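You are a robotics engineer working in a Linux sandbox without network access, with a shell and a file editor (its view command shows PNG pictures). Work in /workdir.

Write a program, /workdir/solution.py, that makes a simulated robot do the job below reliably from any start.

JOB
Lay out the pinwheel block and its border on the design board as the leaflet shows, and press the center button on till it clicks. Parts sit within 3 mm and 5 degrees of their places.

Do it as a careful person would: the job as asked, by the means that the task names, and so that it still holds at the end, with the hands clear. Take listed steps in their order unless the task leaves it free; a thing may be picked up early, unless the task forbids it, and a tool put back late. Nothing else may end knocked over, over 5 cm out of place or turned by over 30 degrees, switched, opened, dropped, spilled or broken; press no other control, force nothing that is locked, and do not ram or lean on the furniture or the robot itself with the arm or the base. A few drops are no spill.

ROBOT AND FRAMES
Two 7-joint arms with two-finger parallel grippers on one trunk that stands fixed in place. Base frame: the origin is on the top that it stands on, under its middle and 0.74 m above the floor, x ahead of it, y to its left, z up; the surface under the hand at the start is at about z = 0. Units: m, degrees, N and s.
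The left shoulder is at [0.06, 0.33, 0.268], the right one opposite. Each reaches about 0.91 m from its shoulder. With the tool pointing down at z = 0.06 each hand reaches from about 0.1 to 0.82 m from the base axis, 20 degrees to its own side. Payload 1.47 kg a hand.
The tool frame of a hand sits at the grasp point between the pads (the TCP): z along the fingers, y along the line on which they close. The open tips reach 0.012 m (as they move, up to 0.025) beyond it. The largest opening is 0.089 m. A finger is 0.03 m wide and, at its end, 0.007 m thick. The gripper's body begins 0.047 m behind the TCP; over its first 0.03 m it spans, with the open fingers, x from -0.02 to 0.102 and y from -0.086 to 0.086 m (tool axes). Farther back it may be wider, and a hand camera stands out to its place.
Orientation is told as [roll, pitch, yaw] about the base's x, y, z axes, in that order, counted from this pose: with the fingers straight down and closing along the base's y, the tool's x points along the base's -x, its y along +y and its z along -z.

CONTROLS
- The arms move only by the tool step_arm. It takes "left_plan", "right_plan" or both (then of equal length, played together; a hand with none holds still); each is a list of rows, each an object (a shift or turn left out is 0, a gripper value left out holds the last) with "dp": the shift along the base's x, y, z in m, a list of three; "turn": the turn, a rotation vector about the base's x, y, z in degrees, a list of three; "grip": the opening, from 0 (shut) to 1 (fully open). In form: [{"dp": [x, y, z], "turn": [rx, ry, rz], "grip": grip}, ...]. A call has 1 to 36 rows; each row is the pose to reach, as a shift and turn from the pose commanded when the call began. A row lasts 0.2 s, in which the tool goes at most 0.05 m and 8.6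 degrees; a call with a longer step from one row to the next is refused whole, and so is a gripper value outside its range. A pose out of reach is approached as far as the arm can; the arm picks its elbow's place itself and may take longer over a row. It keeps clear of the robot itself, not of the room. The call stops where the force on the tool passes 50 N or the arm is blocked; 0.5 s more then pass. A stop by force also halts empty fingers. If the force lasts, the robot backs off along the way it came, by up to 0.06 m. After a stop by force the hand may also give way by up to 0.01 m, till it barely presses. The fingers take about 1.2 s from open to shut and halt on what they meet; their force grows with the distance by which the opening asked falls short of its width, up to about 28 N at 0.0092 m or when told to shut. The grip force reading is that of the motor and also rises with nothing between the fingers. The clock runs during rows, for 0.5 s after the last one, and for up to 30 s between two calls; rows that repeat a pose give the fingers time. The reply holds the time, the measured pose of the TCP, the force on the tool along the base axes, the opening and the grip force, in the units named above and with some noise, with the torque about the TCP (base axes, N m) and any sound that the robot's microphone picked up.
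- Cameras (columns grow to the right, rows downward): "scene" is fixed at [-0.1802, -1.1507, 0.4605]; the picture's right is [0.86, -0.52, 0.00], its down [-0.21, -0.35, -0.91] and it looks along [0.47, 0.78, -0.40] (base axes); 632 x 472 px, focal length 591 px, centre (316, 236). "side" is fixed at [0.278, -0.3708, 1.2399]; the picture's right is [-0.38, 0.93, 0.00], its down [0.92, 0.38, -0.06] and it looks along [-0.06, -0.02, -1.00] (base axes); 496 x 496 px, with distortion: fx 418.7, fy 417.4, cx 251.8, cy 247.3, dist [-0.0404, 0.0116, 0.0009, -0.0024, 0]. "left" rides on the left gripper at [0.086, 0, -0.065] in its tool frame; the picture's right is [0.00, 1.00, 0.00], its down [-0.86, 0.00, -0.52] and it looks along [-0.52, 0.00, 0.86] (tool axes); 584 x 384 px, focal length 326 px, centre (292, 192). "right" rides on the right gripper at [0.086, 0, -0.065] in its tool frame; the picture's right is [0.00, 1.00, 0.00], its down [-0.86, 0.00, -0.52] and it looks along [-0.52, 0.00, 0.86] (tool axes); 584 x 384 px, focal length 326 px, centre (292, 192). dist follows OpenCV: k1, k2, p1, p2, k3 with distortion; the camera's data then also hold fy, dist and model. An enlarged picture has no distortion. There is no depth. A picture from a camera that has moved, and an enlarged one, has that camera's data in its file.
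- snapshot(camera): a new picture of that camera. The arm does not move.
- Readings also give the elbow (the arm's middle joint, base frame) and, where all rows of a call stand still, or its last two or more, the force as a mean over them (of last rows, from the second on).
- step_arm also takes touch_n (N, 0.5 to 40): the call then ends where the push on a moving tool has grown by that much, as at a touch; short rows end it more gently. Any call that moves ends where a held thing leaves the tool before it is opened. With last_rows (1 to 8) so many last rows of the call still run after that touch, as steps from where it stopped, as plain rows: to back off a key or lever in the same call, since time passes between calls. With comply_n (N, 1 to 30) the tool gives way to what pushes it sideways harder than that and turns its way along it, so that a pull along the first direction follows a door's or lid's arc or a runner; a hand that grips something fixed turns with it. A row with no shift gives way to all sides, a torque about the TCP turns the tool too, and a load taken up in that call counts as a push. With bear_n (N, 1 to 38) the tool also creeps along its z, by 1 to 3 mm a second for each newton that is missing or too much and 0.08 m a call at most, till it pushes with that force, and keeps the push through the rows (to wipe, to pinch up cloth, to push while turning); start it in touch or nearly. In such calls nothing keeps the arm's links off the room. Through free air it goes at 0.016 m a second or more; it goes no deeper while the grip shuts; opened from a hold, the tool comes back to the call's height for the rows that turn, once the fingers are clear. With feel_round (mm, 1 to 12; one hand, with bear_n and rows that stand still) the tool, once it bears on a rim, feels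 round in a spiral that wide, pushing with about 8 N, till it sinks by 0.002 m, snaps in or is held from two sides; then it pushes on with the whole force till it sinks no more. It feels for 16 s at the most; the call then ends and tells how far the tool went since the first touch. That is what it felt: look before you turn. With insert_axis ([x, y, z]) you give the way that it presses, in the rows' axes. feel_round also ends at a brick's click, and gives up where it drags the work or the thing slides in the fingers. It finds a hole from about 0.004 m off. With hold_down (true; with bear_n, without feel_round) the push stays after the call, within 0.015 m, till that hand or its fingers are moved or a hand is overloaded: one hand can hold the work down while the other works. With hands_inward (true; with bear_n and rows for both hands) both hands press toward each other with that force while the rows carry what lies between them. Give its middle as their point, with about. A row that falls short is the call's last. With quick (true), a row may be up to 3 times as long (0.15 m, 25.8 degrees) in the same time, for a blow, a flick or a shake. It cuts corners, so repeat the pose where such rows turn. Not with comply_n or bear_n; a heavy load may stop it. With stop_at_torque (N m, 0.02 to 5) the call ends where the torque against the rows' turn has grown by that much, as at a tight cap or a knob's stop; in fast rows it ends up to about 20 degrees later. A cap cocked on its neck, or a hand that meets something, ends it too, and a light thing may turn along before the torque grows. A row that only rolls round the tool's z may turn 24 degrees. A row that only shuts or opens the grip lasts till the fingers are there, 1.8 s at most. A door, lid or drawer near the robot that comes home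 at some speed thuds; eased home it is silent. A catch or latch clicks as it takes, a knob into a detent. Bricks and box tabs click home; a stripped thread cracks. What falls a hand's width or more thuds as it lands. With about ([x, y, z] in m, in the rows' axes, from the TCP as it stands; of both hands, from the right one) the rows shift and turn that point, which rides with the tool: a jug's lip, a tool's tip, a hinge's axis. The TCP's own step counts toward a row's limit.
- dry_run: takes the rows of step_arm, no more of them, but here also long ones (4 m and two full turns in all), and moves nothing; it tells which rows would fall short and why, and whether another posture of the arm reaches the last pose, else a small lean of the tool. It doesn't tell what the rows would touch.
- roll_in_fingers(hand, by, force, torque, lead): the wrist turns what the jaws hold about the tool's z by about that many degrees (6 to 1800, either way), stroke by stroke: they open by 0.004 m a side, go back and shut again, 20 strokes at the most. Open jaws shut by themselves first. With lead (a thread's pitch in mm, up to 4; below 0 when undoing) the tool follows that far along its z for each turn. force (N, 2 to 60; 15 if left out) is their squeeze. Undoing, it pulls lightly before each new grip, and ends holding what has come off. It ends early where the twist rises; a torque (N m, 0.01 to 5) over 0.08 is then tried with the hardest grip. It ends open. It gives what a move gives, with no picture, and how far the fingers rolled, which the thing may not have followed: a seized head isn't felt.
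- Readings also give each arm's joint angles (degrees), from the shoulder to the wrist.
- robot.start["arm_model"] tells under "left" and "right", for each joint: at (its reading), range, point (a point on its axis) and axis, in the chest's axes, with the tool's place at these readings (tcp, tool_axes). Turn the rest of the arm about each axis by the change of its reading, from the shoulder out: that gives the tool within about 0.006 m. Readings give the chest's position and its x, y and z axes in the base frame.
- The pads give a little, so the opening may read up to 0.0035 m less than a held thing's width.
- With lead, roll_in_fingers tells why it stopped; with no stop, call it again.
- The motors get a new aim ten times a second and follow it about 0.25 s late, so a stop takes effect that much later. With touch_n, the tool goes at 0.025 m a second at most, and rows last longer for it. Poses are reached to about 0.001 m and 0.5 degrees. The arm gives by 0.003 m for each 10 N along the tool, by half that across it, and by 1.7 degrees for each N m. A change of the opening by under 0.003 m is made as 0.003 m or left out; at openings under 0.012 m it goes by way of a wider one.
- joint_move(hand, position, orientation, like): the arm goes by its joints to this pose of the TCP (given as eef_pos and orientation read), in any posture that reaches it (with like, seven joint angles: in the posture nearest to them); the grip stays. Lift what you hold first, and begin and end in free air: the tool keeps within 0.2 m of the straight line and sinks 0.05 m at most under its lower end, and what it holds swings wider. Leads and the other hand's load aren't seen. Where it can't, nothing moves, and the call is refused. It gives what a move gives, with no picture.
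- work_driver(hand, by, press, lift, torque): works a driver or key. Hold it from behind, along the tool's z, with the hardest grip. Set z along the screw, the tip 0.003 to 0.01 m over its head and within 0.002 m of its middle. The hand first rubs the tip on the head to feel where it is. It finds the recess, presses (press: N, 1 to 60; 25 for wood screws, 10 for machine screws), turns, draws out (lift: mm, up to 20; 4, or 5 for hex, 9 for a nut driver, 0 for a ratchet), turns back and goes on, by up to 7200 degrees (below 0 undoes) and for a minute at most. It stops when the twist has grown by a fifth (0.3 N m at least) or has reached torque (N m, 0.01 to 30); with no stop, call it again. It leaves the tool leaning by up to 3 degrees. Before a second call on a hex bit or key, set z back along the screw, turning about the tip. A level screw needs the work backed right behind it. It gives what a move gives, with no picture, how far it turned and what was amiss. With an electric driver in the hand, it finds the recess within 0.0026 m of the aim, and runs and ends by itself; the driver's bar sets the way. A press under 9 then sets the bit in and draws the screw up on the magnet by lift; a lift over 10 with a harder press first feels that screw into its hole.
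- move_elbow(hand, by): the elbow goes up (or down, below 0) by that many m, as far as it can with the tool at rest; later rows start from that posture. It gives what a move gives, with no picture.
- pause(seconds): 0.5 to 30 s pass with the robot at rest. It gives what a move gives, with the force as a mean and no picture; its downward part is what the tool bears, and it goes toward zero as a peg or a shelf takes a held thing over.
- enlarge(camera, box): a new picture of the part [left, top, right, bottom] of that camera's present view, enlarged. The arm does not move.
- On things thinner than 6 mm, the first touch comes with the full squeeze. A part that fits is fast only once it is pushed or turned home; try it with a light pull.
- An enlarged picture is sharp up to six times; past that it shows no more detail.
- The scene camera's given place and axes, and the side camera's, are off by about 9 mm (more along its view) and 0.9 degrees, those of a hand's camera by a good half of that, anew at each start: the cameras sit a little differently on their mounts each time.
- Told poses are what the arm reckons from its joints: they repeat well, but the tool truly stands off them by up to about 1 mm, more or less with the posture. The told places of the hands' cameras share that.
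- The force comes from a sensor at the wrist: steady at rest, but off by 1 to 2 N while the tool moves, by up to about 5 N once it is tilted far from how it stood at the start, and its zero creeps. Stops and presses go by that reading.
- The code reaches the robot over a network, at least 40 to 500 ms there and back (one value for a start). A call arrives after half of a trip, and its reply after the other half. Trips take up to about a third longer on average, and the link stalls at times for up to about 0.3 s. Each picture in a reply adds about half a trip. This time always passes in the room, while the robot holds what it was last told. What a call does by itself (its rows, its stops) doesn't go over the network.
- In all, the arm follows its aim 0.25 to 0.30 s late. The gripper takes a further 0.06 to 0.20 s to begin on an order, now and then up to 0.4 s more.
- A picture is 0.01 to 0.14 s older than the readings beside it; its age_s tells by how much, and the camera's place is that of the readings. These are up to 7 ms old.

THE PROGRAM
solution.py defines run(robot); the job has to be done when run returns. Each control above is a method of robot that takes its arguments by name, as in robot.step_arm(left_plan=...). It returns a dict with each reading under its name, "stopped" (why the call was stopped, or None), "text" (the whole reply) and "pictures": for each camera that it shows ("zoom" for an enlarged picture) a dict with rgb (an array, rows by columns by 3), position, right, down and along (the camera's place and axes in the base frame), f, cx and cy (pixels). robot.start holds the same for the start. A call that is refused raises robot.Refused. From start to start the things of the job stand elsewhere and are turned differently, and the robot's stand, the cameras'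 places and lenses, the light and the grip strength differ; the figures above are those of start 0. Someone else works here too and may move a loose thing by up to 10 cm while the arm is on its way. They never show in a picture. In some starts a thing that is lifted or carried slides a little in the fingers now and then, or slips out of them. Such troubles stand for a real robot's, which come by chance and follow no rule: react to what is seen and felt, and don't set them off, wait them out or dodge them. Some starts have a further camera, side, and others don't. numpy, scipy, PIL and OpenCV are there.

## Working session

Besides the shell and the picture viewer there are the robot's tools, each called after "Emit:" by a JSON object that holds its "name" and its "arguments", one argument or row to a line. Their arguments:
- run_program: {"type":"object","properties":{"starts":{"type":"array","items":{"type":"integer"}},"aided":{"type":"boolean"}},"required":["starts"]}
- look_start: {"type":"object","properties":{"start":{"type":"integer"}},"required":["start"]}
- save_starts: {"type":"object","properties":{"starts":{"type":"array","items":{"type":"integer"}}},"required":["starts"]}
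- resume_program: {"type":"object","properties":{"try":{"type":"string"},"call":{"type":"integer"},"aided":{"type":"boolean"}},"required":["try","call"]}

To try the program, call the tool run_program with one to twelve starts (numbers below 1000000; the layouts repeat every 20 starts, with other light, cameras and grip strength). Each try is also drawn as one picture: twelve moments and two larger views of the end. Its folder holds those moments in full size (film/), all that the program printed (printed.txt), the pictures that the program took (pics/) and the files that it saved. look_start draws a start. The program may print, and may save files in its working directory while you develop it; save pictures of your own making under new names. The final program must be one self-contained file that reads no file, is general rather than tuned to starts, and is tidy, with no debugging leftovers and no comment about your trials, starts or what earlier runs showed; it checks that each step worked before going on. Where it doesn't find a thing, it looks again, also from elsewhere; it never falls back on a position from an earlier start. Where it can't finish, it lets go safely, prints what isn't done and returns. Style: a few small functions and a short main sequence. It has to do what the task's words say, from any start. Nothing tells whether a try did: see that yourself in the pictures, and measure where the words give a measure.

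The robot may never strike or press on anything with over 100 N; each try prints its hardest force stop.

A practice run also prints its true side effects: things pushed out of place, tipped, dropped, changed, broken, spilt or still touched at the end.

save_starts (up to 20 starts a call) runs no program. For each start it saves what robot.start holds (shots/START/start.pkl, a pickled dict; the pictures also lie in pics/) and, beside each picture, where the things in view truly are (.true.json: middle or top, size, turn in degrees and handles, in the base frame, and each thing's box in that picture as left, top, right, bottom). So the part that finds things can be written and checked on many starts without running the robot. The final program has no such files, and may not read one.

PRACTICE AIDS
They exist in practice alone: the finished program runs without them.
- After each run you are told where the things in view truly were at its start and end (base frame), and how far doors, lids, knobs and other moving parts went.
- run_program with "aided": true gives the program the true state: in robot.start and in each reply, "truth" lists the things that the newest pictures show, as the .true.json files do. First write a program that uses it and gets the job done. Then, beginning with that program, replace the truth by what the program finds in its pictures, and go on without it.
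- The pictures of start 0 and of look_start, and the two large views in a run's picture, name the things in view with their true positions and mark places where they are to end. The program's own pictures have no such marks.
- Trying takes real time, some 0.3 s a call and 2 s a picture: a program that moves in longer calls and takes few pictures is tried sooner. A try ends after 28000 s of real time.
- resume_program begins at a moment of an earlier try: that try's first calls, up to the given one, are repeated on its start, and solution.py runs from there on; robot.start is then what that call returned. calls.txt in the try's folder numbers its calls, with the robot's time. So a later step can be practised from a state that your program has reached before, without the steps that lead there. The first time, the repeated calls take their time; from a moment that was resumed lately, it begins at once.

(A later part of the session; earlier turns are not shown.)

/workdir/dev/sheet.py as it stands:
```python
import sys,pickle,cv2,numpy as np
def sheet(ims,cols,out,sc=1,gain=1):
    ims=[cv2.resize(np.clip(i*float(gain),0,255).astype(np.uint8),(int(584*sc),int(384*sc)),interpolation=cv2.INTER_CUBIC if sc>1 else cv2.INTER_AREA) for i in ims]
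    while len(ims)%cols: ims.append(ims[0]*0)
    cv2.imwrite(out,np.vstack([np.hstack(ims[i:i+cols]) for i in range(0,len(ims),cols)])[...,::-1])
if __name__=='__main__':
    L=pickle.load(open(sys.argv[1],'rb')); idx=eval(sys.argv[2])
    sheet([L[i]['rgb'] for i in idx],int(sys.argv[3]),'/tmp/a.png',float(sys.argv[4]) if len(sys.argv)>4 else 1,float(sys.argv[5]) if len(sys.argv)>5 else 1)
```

```bash
cd /workdir && cat src/d_job.py src/z_dev.py; cat dev/lib.py dev/pics.py dev/truth.py
```

```text
# ---------------------------------------------------------------- the job

SWEEP = [(0.36, 0.55, 180), (0.38, 0.42, 90), (0.38, 0.08, 90), (0.34, 0.12, 180), (0.36, 0.0, 10)]
SWEEP_HEIGHT, LOOK_HEIGHT, CARRY_HEIGHT = 0.38, 0.08, 0.045
Plan = namedtuple("Plan", "cost hand start goal grip")


def twins(kind, pose):
    """The poses in which the part looks the same."""
    return pose @ frame(yaw=np.linspace(0, 2 * np.pi, SHAPES[kind].symmetry, endpoint=False))


def nearest_twin(kind, pose, like):
    poses = twins(kind, pose)
    return poses[(poses[:, :3, 0] @ like[:3, 0]).argmax()]


def grips(kind):
    """The hand's poses, in the part's frame, that hold it by its knob, or the button by its rim."""
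    yaw, lean = grid(np.arange(0, 360, 15) * DEG, np.array([0, 8, -8, 15, -15, 21, -21, -26]) * DEG)
    lowest = 0.004 if kind == "button" else PART_TOP + 0.002
    return frame(0, 0, lowest + 0.011 * abs(np.sin(lean)), yaw, lean) @ frame(z=FINGER_TIP)


def grip_width(kind):
    return 2 * (BUTTON_RADIUS if kind == "button" else KNOB_RADIUS)


def carried(pose, held):
    """The hand's pose that holds the part level at carrying height over that pose."""
    return frame(*pose[:2, 3], CARRY_HEIGHT, yaw_of(pose)) @ inv(held)


class Job:
    """What is known of the table, and the steps that lay a part."""

    def __init__(self, robot):
        self.room = Room()
        self.arms = Arms(robot, self.room)
        self.board, self.loose, self.laid = None, [], set()

    def places(self, kind):
        """The places of that kind that are still empty, by their number."""
        return {n: self.board @ place for n, place in enumerate(SHAPES[kind].places) if (kind, n) not in self.laid}

    def laid_parts(self):
        return [Part(kind, self.board @ SHAPES[kind].places[n], 1) for kind, n in self.laid]

    def covers(self, parts=()):
        return [self.room.card()] + [solid for part in parts for solid in solids(part.kind, part.pose)]

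    def sweep(self, ahead=0.0):
        """Pictures of the whole table from high up, with both hands."""
        views = []
        for hand in sorted(SHOULDERS, key=lambda hand: hand != self.arms.hand):
            side = np.sign(SHOULDERS[hand][1])
            poses = [frame(x + ahead, y * side, SWEEP_HEIGHT, yaw * side * DEG) for x, y, yaw in SWEEP]
            self.arms.use(hand, poses[0])
            for pose in poses:
                self.arms.travel(pose, 0)
                views.append(self.arms.look())
                views[-1].camera.note_grey(views[-1].picture["rgb"])
        return views

    def look_around(self, spot, height, count):
        """Pictures of that x, y by the working hand, each from another side."""
        arms, views = self.arms, []
        back, yaw, lean = grid([0.02, 0.07], np.arange(0, 360, 15) * DEG, np.array([0, -12]) * DEG)
        poses = frame(*spot, height, yaw) @ frame(-back + height * np.tan(lean), lean=lean)
        cost = self.room.strain(arms.hand, poses)
        for _ in range(count):
            arms.travel(poses[(cost + effort(arms.hand, arms.pose, poses)).argmin()])
            views.append(arms.look())
            cost += 3 * np.clip(0.7 + np.cos(yaw - yaw_of(arms.pose)), 0, None)
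        return views

    def survey(self):
        """Finds the board, the leaflet and the parts, and fits the cameras' mounts on the board."""
        views = self.sweep()
        self.board = calibrate(views, find_board(views))
        self.room.leaflet, card_fit = find_leaflet(views, self.board)
        self.room.take_in(carry(self.board, at_height(BOARD.corners * 1.5, 0)))
        close = []
        for hand in sorted(SHOULDERS, key=lambda hand: hand != self.arms.hand):
            self.arms.use(hand, self.board)
            close += self.look_around(self.board[:2, 3], 0.12, 3)
        self.board = calibrate(views + close, self.board)
        self.room.leaflet, card_fit = find_leaflet(views, self.board)
        self.note_parts(views)
        self.room.take_in(np.array([part.pose[:2, 3] for part in self.loose]))
        log('survey', self.board[:2, 3], yaw_of(self.board) / DEG, self.room.leaflet[:2, 3], card_fit, len(self.loose), min(p.fit for p in self.loose))  #DEV
        log('mounts', *[step_between(np.eye(4), c.mount) * 1e3 for c in self.arms.cameras.values()])  #DEV

    def note_parts(self, views):
        """Brings the list of loose parts up to date with these views."""
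        kinds = [kind for kind in SHAPES if self.places(kind)]
        found = [part for view in views for kind in kinds for part in find_parts(view, kind, self.board, self.covers())]
        for part in self.loose:
            outline = carry(part.pose, at_height(SHAPES[part.kind].corners, PART_TOP))[:, None]
            if not any(view.sample(view.free(self.covers()), outline).min() > 0.5 for view in views):
                found.append(part)
        self.loose = []
        for part in sorted(found, key=lambda part: -part.fit):
            wanted = len(self.places(part.kind)) > sum(other.kind == part.kind for other in self.loose)
            alone = all(apart(part.pose, other.pose) > 0.025 for other in self.loose + self.laid_parts())
            if part.fit > 0.7 and wanted and alone:
                self.loose.append(part)

    def plans(self, kind, start, goals):
        """The easiest way for each hand to bring a part from start to each of the goals."""
        held, load = grips(kind), at_height(SHAPES[kind].corners, 0)
        table = []
        for hand in SHOULDERS:
            take = start @ held
            cost = np.maximum(self.room.strain(hand, take), self.room.strain(hand, raised(take, LOOK_HEIGHT)))
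            put = np.array([twins(kind, goal) for goal in goals])[:, :, None] @ held
            cost = cost + np.maximum(self.room.strain(hand, put), self.room.strain(hand, raised(put, LOOK_HEIGHT)))
            cost += effort(hand, self.arms.measured(hand), take) + effort(hand, take, put) + 0.5 * (hand != self.arms.hand)
            for goal, costs in zip(goals, cost):
                twin, grip = np.unravel_index(costs.argmin(), costs.shape)
                table.append(Plan(costs.min(), hand, start, twins(kind, goal)[twin], held[grip]))
        return [min(pair, key=lambda plan: plan.cost) for pair in zip(table, table[len(goals):])]

    def choose(self, kind):
        """The next part to lay and the number of its place, keeping the rest easy to lay too."""
        places = self.places(kind)
        table = [self.plans(kind, part.pose, list(places.values())) for part in self.loose if part.kind == kind]
        if not table:
            raise Trouble("no " + kind + " is in sight")
        pairs = zip(*linear_sum_assignment([[min(plan.cost, 100) for plan in row] for row in table]))
        row, column = min(pairs, key=lambda pair: table[pair[0]][pair[1]].cost)
        return table[row][column], list(places)[column]

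    def take(self, kind, plan):
        """Grips and lifts the part; returns its pose in the hand."""
        arms = self.arms
        arms.use(plan.hand, plan.start @ plan.grip)
        arms.travel(raised(plan.start @ plan.grip, LOOK_HEIGHT), grip_width(kind) + 0.016)
        self.note_parts([arms.look()])
        part = min(self.loose, key=lambda part: apart(part.pose, plan.start) + (part.kind != kind))
        pose = nearest_twin(kind, part.pose, plan.start)
        moved = step_between(plan.start, pose)
        log(' look', moved[:3] * 1e3, moved[5] / DEG, part.fit)  #DEV
        if part.kind != kind or norm(moved[:2]) > 0.012 or abs(moved[5]) > 12 * DEG:
            raise Trouble("the " + kind + " is no longer where it was")
        target = pose @ plan.grip
        arms.shift(raised(target, 0.018))
        if arms.feel(target) and arms.pose[2, 3] > target[2, 3] + 0.004:
            raise Trouble("the fingers met something over the " + kind)
        arms.grip(0)
        if abs(arms.opening - grip_width(kind)) > 0.004:
            raise Trouble("the fingers missed the " + kind)
        self.loose = [other for other in self.loose if other is not part]
        gripped, fit = refine([arms.look()], SHAPES[kind], pose, 0.004)
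        held = inv(arms.pose) @ gripped
        log(' held', step_between(pose, gripped)[:2] * 1e3, step_between(pose, gripped)[5] / DEG, fit, held[:3, 3] * 1e3, arms.opening)  #DEV
        arms.shift(carried(gripped, held))
        return held

    def sight(self, kind, held):
        """Measures the board and the held part in one picture; returns the part's pose in the hand."""
        view = self.arms.look()
        pose, fit = refine([view], SHAPES[kind], view.hand @ held, 0.003)
        board, board_fit = refine([view], BOARD, self.board, 0.003,
                                  covers=self.covers(self.laid_parts() + [Part(kind, pose, fit)]))
        log(' sight', step_between(view.hand @ held, pose)[:2] * 1e3, step_between(view.hand @ held, pose)[5] / DEG, fit, '|', step_between(self.board, board)[:2] * 1e3, step_between(self.board, board)[5] / DEG, board_fit)  #DEV
        self.board = board
        return inv(view.hand) @ pose

    def seat(self, kind, held, place):
        """Sets the held part into its pocket, given in the board's frame."""
        arms = self.arms
        for _ in range(4):
            held = self.sight(kind, held)
            target = self.board @ place @ inv(held)
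            arms.shift(raised(target, 0.012))
            touched = arms.feel(raised(target, -0.003))
            miss = step_between(target, arms.pose)
            log(' seat', touched, miss[:3] * 1e3, miss[3:] / DEG, arms.reply[arms.hand + '_force'])  #DEV
            if miss[2] < 0.0018:
                return
            arms.shift(raised(target, 0.025))
        raise Trouble("the " + kind + " does not go into its pocket")

    def let_go(self, kind):
        self.arms.grip(grip_width(kind) + 0.009)
        self.arms.shift(raised(self.arms.aims[self.arms.hand], LOOK_HEIGHT))

    def check(self, kind, number):
        view = self.arms.look()
        self.laid.add((kind, number))
        board, board_fit = refine([view], BOARD, self.board, 0.003, covers=self.covers(self.laid_parts()))
        place = board @ SHAPES[kind].places[number]
        pose, fit = refine([view], SHAPES[kind], place, 0.003)
        log(' check', step_between(place, pose)[:2] * 1e3, step_between(place, pose)[5] / DEG, fit, board_fit)  #DEV

    def press(self, held):
        arms = self.arms
        held = self.sight("button", held)
        target = self.board @ SHAPES["button"].places[0] @ inv(held)
        target = frame(*self.board[:2, 3], HUB_TOP, yaw_of(arms.pose @ held)) @ inv(held)
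        arms.shift(raised(target, 0.014))
        touched = arms.feel(raised(target, -0.003))
        log(' button', touched, step_between(target, arms.pose)[:3] * 1e3, arms.reply[arms.hand + '_force'], arms.reply['text'][-300:])  #DEV
        arms.look()
        for _ in range(7):
            stopped = arms.follow([raised(arms.aims[arms.hand], -0.002)])
            log(' push', stopped, step_between(target, arms.pose)[:3] * 1e3, arms.reply[arms.hand + '_force'], {k: v for k, v in arms.reply.items() if not k.startswith(('left', 'right', 'chest', 'pic', 'text', 'time'))})  #DEV
            if stopped:
                break
        arms.look()

    def lay(self, kind):
        """Lays one more part of that kind."""
        plan, number = self.choose(kind)
        log(kind, number, plan.hand, plan.cost, plan.start[:2, 3], *[polar(plan.hand, p @ plan.grip)[[0, 1, 3, 4]] / (1, DEG, DEG, DEG) for p in (plan.start, plan.goal)], self.arms.reply['time_s'])  #DEV
        if plan.cost > TOO_HARD:
            raise Trouble("too hard")
        place = inv(self.board) @ plan.goal
        held = self.take(kind, plan)
        self.arms.travel(carried(plan.goal, held), load=carry(held, at_height(SHAPES[kind].corners, 0)))
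        if kind == "button":
            self.press(held)
        else:
            self.seat(kind, held, place)
        self.let_go(kind)
        self.check(kind, number)


def run(robot):
    job = Job(robot)
    for hand in SHOULDERS:
        job.arms.hand = hand
        job.arms.shift(frame(*job.arms.pose[:2, 3], SWEEP_HEIGHT, yaw_of(job.arms.pose)))
    job.arms.hand = "left"
    job.arms.use("right", frame(0.36, -0.55, 0, np.pi))
    try:
        job.survey()
        for kind in SHAPES:
            while job.places(kind):
                job.lay(kind)
    except Trouble as trouble:
        print("Not done:", trouble)
        log(job.arms.reply['text'])  #DEV
    job.look_around(job.board[:2, 3], 0.2, 1)
    job.arms.park()


def log(*items):
    def f(v):
        if isinstance(v, (np.ndarray, list, tuple)):
            return '[' + ' '.join(f(x) for x in v) + ']'
        if isinstance(v, (float, np.floating)):
            return ('%.3f' if abs(v) < 1 else '%.1f') % v if abs(v) < 100 else '%.0f' % v
        return str(v)
    with open('dev.txt', 'a') as out:
        out.write(' '.join(f(v) for v in items) + '\n')
import sys,time,pickle,glob,json; sys.path.insert(0,'/workdir/dev')
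exec(''.join(open(f).read() for f in sorted(glob.glob('/workdir/src/[a-d]_*.py'))))
def log(*a): pass
from sheet import sheet
np.set_printoptions(suppress=True,precision=2,linewidth=180)
NOM=frame(-0.086,0,0.065); _a=np.radians(31.1); NOM[:3,:3]=np.array([[0,1,0],[np.cos(_a),0,np.sin(_a)],[np.sin(_a),0,-np.cos(_a)]]).T
def views(d,openings=None,ngrey=10):
    cams={'left':Camera(),'right':Camera()}; V=[]
    F=sorted((f for f in glob.glob(d+'/pics/*.png') if not f.split('/')[-1].startswith('000')),key=lambda f:int(f.split('/')[-1].split('_')[0]))
    try: openings=[float(l) for l in open(d+'/open.txt')]
    except: openings=[0]*14+[0.02]*200
    for i,f in enumerate(F):
        p=json.load(open(f[:-3]+'json')); p['rgb']=cv2.imread(f)[...,::-1].copy(); h='left' if 'left' in f else 'right'
        if i<ngrey: cams[h].note_grey(p['rgb'])
        T=frame(*p['position']); T[:3,:3]=Rotation.from_matrix(np.array([p['right'],p['down'],p['along']]).T).as_matrix()
        V.append(View(p,cams[h],T@inv(NOM),openings[min(i,len(openings)-1)])); V[-1].name=h
    return cams,V
def draw(v,things,gain=1.2,sc=1):
    im=cv2.resize(np.clip(v.picture['rgb']*gain,0,255).astype(np.uint8),None,fx=sc,fy=sc,interpolation=cv2.INTER_CUBIC)
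    for shape,pose,cov in things:
        r=edge_gaps(v,shape,pose,0.001,cov)
        for q,row in zip((v.pixels(r[:,:3])+.5)*sc-.5,r):
            cv2.circle(im,(int(q[0]*16),int(q[1]*16)),16,(0,255,255) if row[7]>0.5 and abs(row[6])<0.0003+0.5*row[8] else (255,0,255),-1,cv2.LINE_AA,4)
    return im
def mounts(cams): return [step_between(np.eye(4),c.mount)*1e3 for c in cams.values()]
def setup(d):
    cams,V=views(d); b=calibrate(V[:10],find_board(V[:10])); b=calibrate(V[:16],b); return cams,V,b
def inhand(v,kind,z=-0.0357):
    sh=SHAPES[kind]; ins,out=(beside_edges(sh.edges,d,0.007) for d in (-0.003,0.003)); near=np.arange(-0.009,0.0091,0.0015)
    lean=-np.arcsin(v.hand[2,0]); tip=v.hand@frame(z=-FINGER_TIP); c=frame(*tip[:2,3],tip[2,3]-0.011-0.011*abs(np.sin(lean)),yaw_of(v.hand))
    T=c@frame(*grid(near,near,0,np.arange(0,360/sh.symmetry,4)*DEG)); return T[match([v],sh.colour,T,ins,out).argmax()]
import sys,glob,cv2,numpy as np
sys.path.insert(0,'dev')
from sheet import sheet
d=sys.argv[1]; F=sorted(f for f in glob.glob(d+'/pics/*.png') if not f.split('/')[-1].startswith('000'))
idx=eval(sys.argv[2]); ims=[]
for i in idx:
    f=F[i]; im=cv2.imread(f)[...,::-1].copy(); im=np.clip(im*(float(sys.argv[5]) if len(sys.argv)>5 else 1.2),0,255).astype(np.uint8); cv2.putText(im,'%d %s'%(i%len(F),f.split('/')[-1][:-4]),(5,375),0,0.7,(0,255,255),2); ims.append(im)
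sheet(ims,int(sys.argv[3]),'/tmp/a.png',float(sys.argv[4]) if len(sys.argv)>4 else 1)
import json,glob,numpy as np
def truth(i):
    th={}
    for f in glob.glob(f'/workdir/shots/{i}/pics/*.true.json'):
        for t in json.load(open(f))['things']: th[(t['name'],tuple(t['centre']))]=t
    return list(th.values())
if __name__=='__main__':
  S={'L':np.array([.06,.33]),'R':np.array([.06,-.33])}
  for i in range(20):
    T=truth(i); b=[t for t in T if 'board' in t['name']][0]; c=np.array(b['centre'][:2]); a=np.radians(b['yaw']+90)
    R=np.array([[np.cos(a),-np.sin(a)],[np.sin(a),np.cos(a)]])
    P=[c+R@[u*.1015,v*.1015] for u in(-1,0,1) for v in(-1,0,1)]
    rr=lambda P,h: np.linalg.norm(np.array(P)-S[h],axis=-1)
    Q=[t['centre'][:2] for t in T if t is not b]
    bad=lambda P:[(np.round(p,2).tolist(),round(float(rr(p,'L')),3),round(float(rr(p,'R')),3)) for p in P if not(.22<rr(p,'L')<.71 or .22<rr(p,'R')<.71)]
    print(i,'pockets L %.2f-%.2f R %.2f-%.2f'%(rr(P,'L').min(),rr(P,'L').max(),rr(P,'R').min(),rr(P,'R').max()),'x %.2f-%.2f y %.2f-%.2f'%(min(q[0] for q in Q),max(q[0] for q in Q),min(q[1] for q in Q),max(q[1] for q in Q)),'badpock',bad(P),'badpart',bad(Q))
```

View /workdir/start0/pics/000_scene.png

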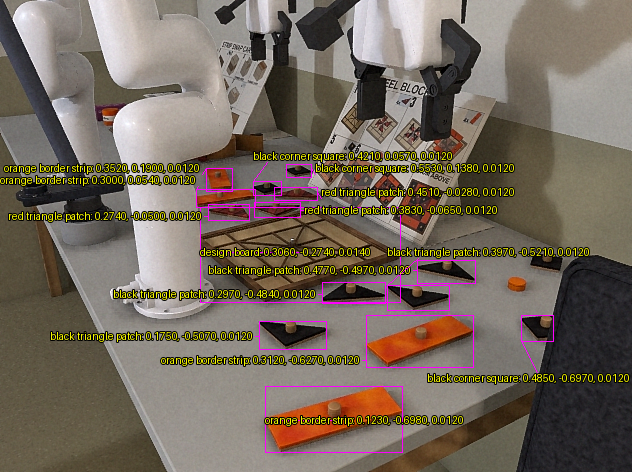

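```bash
cd /workdir && ls runs; ls runs/012_start1; cat runs/012_start1/dev.txt | grep -v '  cal' | tail -70; cat runs/012_start1/printed.txt | tail
```

```text
002_start13
003_start13
004_start13
005_start13
006_start1
007_start14
007_start17
007_start18
007_start2
007_start6
007_start9
008_start1
009_start1
010_start1
010_start12
010_start3
010_start7
011_start1
012_start1
calls.txt
dev.txt
film
film.png
open.txt
pics
printed.txt
solution.py
mounts [2.4 -1.3 -3.3 -3.6 -4.6 2.4] [7.1 -1.7 -0.407 -3.1 -3.7 -1.8]
red triangle 2 left 1.1 [0.291 0.240] [0.248 -21.4 317 0.000] [0.400 -59.2 300 -0.000] 89.9
  J right [0.426 50.6 0.390 84.5 -0.000] [34 -9 14 100 2 88 93] [0.054 -0.318 0.565]
  swing right None [-0.750 -0.021 -0.300 0.000 0.000 -4.2] [-77 -19 -1 110 0 89 96] 103
  swing left None [1.6 -1.2 -0.200 -1.6 -0.751 -0.006] [19 -19 1 109 0 89 136] 106
  J left [0.246 -21.3 0.116 317 0.000] [20 -37 1 169 1 48 135] [-0.070 0.376 0.532]
 look [1.7 -0.230 -0.000] 0.018 1.000
 held [0.465 -0.443] 0.155 1.0 [1.7 0.302 -35.8] 0.015
  J left [0.398 -59.1 0.081 300 -0.100] [38 1 20 143 0 35 120] [0.092 0.281 0.560]
 sight [0.918 0.550] 0.219 1.0 | [1.4 -1.0] -0.043 0.943
 seat True [0.478 0.085 -0.102] [0.273 0.073 -0.124] [-0.100 0.500 0.900]
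 check [0.277 -0.278] -0.170 1.0 0.971
red triangle 1 left 0.370 [0.452 0.257] [0.399 -10.5 232 -0.000] [0.354 -49.3 275 -0.000] 124
  J left [0.399 -10.4 0.116 232 -0.100] [15 -3 -5 141 0 42 52] [0.095 0.325 0.564]
 look [-1.1 0.662 0.000] -0.474 0.942
 held [0.609 -0.927] 0.582 0.931 [0.133 0.820 -35.4] 0.014
  J left [0.353 -49.3 0.081 274 -0.300] [33 -6 16 151 3 34 91] [0.064 0.310 0.565]
 sight [0.525 0.275] -0.139 0.930 | [-0.483 0.200] 0.054 0.942
 seat True [0.135 -0.645 0.304] [0.141 -0.282 -0.136] [0.100 0.400 0.300]
 check [-0.040 -0.790] 0.139 0.984 0.968
red triangle 0 left 0.381 [0.423 0.213] [0.381 -17.8 202 -0.000] [0.424 -43.6 299 -0.000] 143
  J left [0.381 -17.8 0.116 202 0.100] [22 -6 -4 144 0 41 23] [0.078 0.327 0.565]
 look [-0.418 0.774 -0.000] -0.622 1.0
 held [-0.632 -0.583] -0.444 1.0 [1.1 0.556 -35.4] 0.014
  J left [0.423 -43.6 0.081 300 0.500] [36 5 7 137 -1 37 121] [0.121 0.277 0.555]
 sight [-0.126 -0.220] -0.059 1.0 | [0.235 0.767] -0.016 0.913
 seat True [-0.434 -0.078 0.107] [0.315 0.025 -0.213] [-0.100 0.700 1.0]
 check [-0.220 0.359] 0.050 1.000 0.962
red triangle 3 left 17.3 [0.173 0.281] [0.134 -22.3 195 -26.0] [0.458 -51.4 307 -26.0] 162
  J left [0.134 -22.1 0.118 195 -25.9] [34 -41 -20 167 -7 77 18] [-0.057 0.434 0.521]
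 look [-2.5 -0.840 -0.000] -0.141 0.990
 held [-0.778 -0.631] -0.082 0.901 [-6.6 0.753 -40.5] 0.014
  J left [0.456 -51.5 0.084 308 -26.2] [52 6 -6 139 51 29 77] [0.116 0.265 0.553]
 sight [-0.679 -0.699] -0.099 0.892 | [0.534 -1.3] -0.064 0.871
 seat True [0.057 -0.190 -0.101] [-0.194 0.049 0.004] [-0.500 -0.300 0.600]
 check [-0.030 -0.057] 0.084 0.967 0.964
black triangle 3 left 0.657 [0.323 -0.187] [0.581 -63.0 299 0.000] [0.462 -48.1 274 -0.000] 184
  J left [0.581 -63.1 0.115 299 0.200] [67 28 -5 98 3 54 116] [0.134 0.162 0.502]
 look [3.5 -2.1 -0.000] -0.115 0.950
 held [-0.351 -0.675] -0.040 0.917 [0.499 0.406 -36.0] 0.014
  J left [0.461 -48.1 0.081 274 0.100] [55 11 -7 129 2 39 92] [0.127 0.244 0.545]
 sight [2.5 1.6] -0.143 0.909 | [-0.307 1.1] 0.020 0.911
 seat True [0.142 0.152 10.3] [0.141 0.001 -0.017] [0.100 0.300 0.500]
 sight [-0.084 0.488] -0.159 0.911 | [0.088 0.098] 0.011 0.896
 seat True [0.360 -0.260 10.3] [-0.281 -0.146 -0.186] [0.100 0.100 0.700]
 sight [0.002 -0.058] -0.014 0.941 | [-0.052 0.078] 0.005 0.883
 seat True [-0.189 -0.000 10.2] [0.070 0.071 -0.206] [-0.200 0.500 0.900]
 sight [0.205 -0.388] -0.021 0.945 | [0.016 -0.226] -0.006 0.891
 seat True [0.301 -0.257 10.1] [-0.000 -0.001 0.280] [0.100 0.200 0.400]
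time_s: 210.6
left_eef_pos: [0.365, -0.0136, 0.0699]
left_orientation: [0.1, 0.0, -134.3]
left_force: [-0.1, 0.0, -0.4]
left_ft_torque: [-0.01, -0.02, -0.01]
left_gripper_width: 0.0144
left_grasp_force: 27.5
left_joint angles: [55.0, 12.5, -6.6, 130.4, 2.3, 37.1, 92.5]
left_elbow: [0.13, 0.2399, 0.543]
right_eef_pos: [0.1243, -0.6942, 0.3897]
right_orientation: [0.0, 0.1, 4.2]
right_force: [0.1, -0.1, 0.1]
right_ft_torque: [0.03, 0.03, 0.0]
right_gripper_width: 0.0
right_grasp_force: 22.4
right_joint angles: [-77.7, -19.6, -1.8, 110.0, -0.7, 89.6, 96.4]
right_elbow: [0.048, -0.282, 0.5621]
left joints allow a turn about the tool's z of: [310.0, -90.0]
chest position: [0.0001, -0.0, 0.2681]
chest axes: [[1.0, 0.0, 0.0], [0.0, 1.0, 0.0], [0.0, 0.0, 1.0]]
  J left [0.411 -48.3 0.200 258 -0.000] [53 -9 -5 131 -1 57 79] [0.067 0.329 0.566]
    ~~~~~~~~~~^^^^^^^^^^^^^^^^^^^^^^^^^^^^^^^^^^^^^^^^^^^^^^^^^^^^^^^^^^^^^^^^^^^^^^^^^^^^^
  File "solution.py", line 584, in swing
    self.travel(from_polar(self.hand, np.array([np.clip(radius, 0.32, 0.45), start, HIGH, start_twist, 0])))
    ~~~~~~~~~~~^^^^^^^^^^^^^^^^^^^^^^^^^^^^^^^^^^^^^^^^^^^^^^^^^^^^^^^^^^^^^^^^^^^^^^^^^^^^^^^^^^^^^^^^^^^^^
  File "solution.py", line 565, in travel
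    self.go([*self.room.route(self.hand, self.aims[self.hand], end, load)[:-1], end], opening)
    ~~~~~~~^^^^^^^^^^^^^^^^^^^^^^^^^^^^^^^^^^^^^^^^^^^^^^^^^^^^^^^^^^^^^^^^^^^^^^^^^^^^^^^^^^^
  File "solution.py", line 559, in go
    raise Trouble(stopped or "the arm fell short of its aim")
<run_path>.Trouble: stopped in row 4 (left hand): the held thing left the tool; the commanded pose is now the measured one
```

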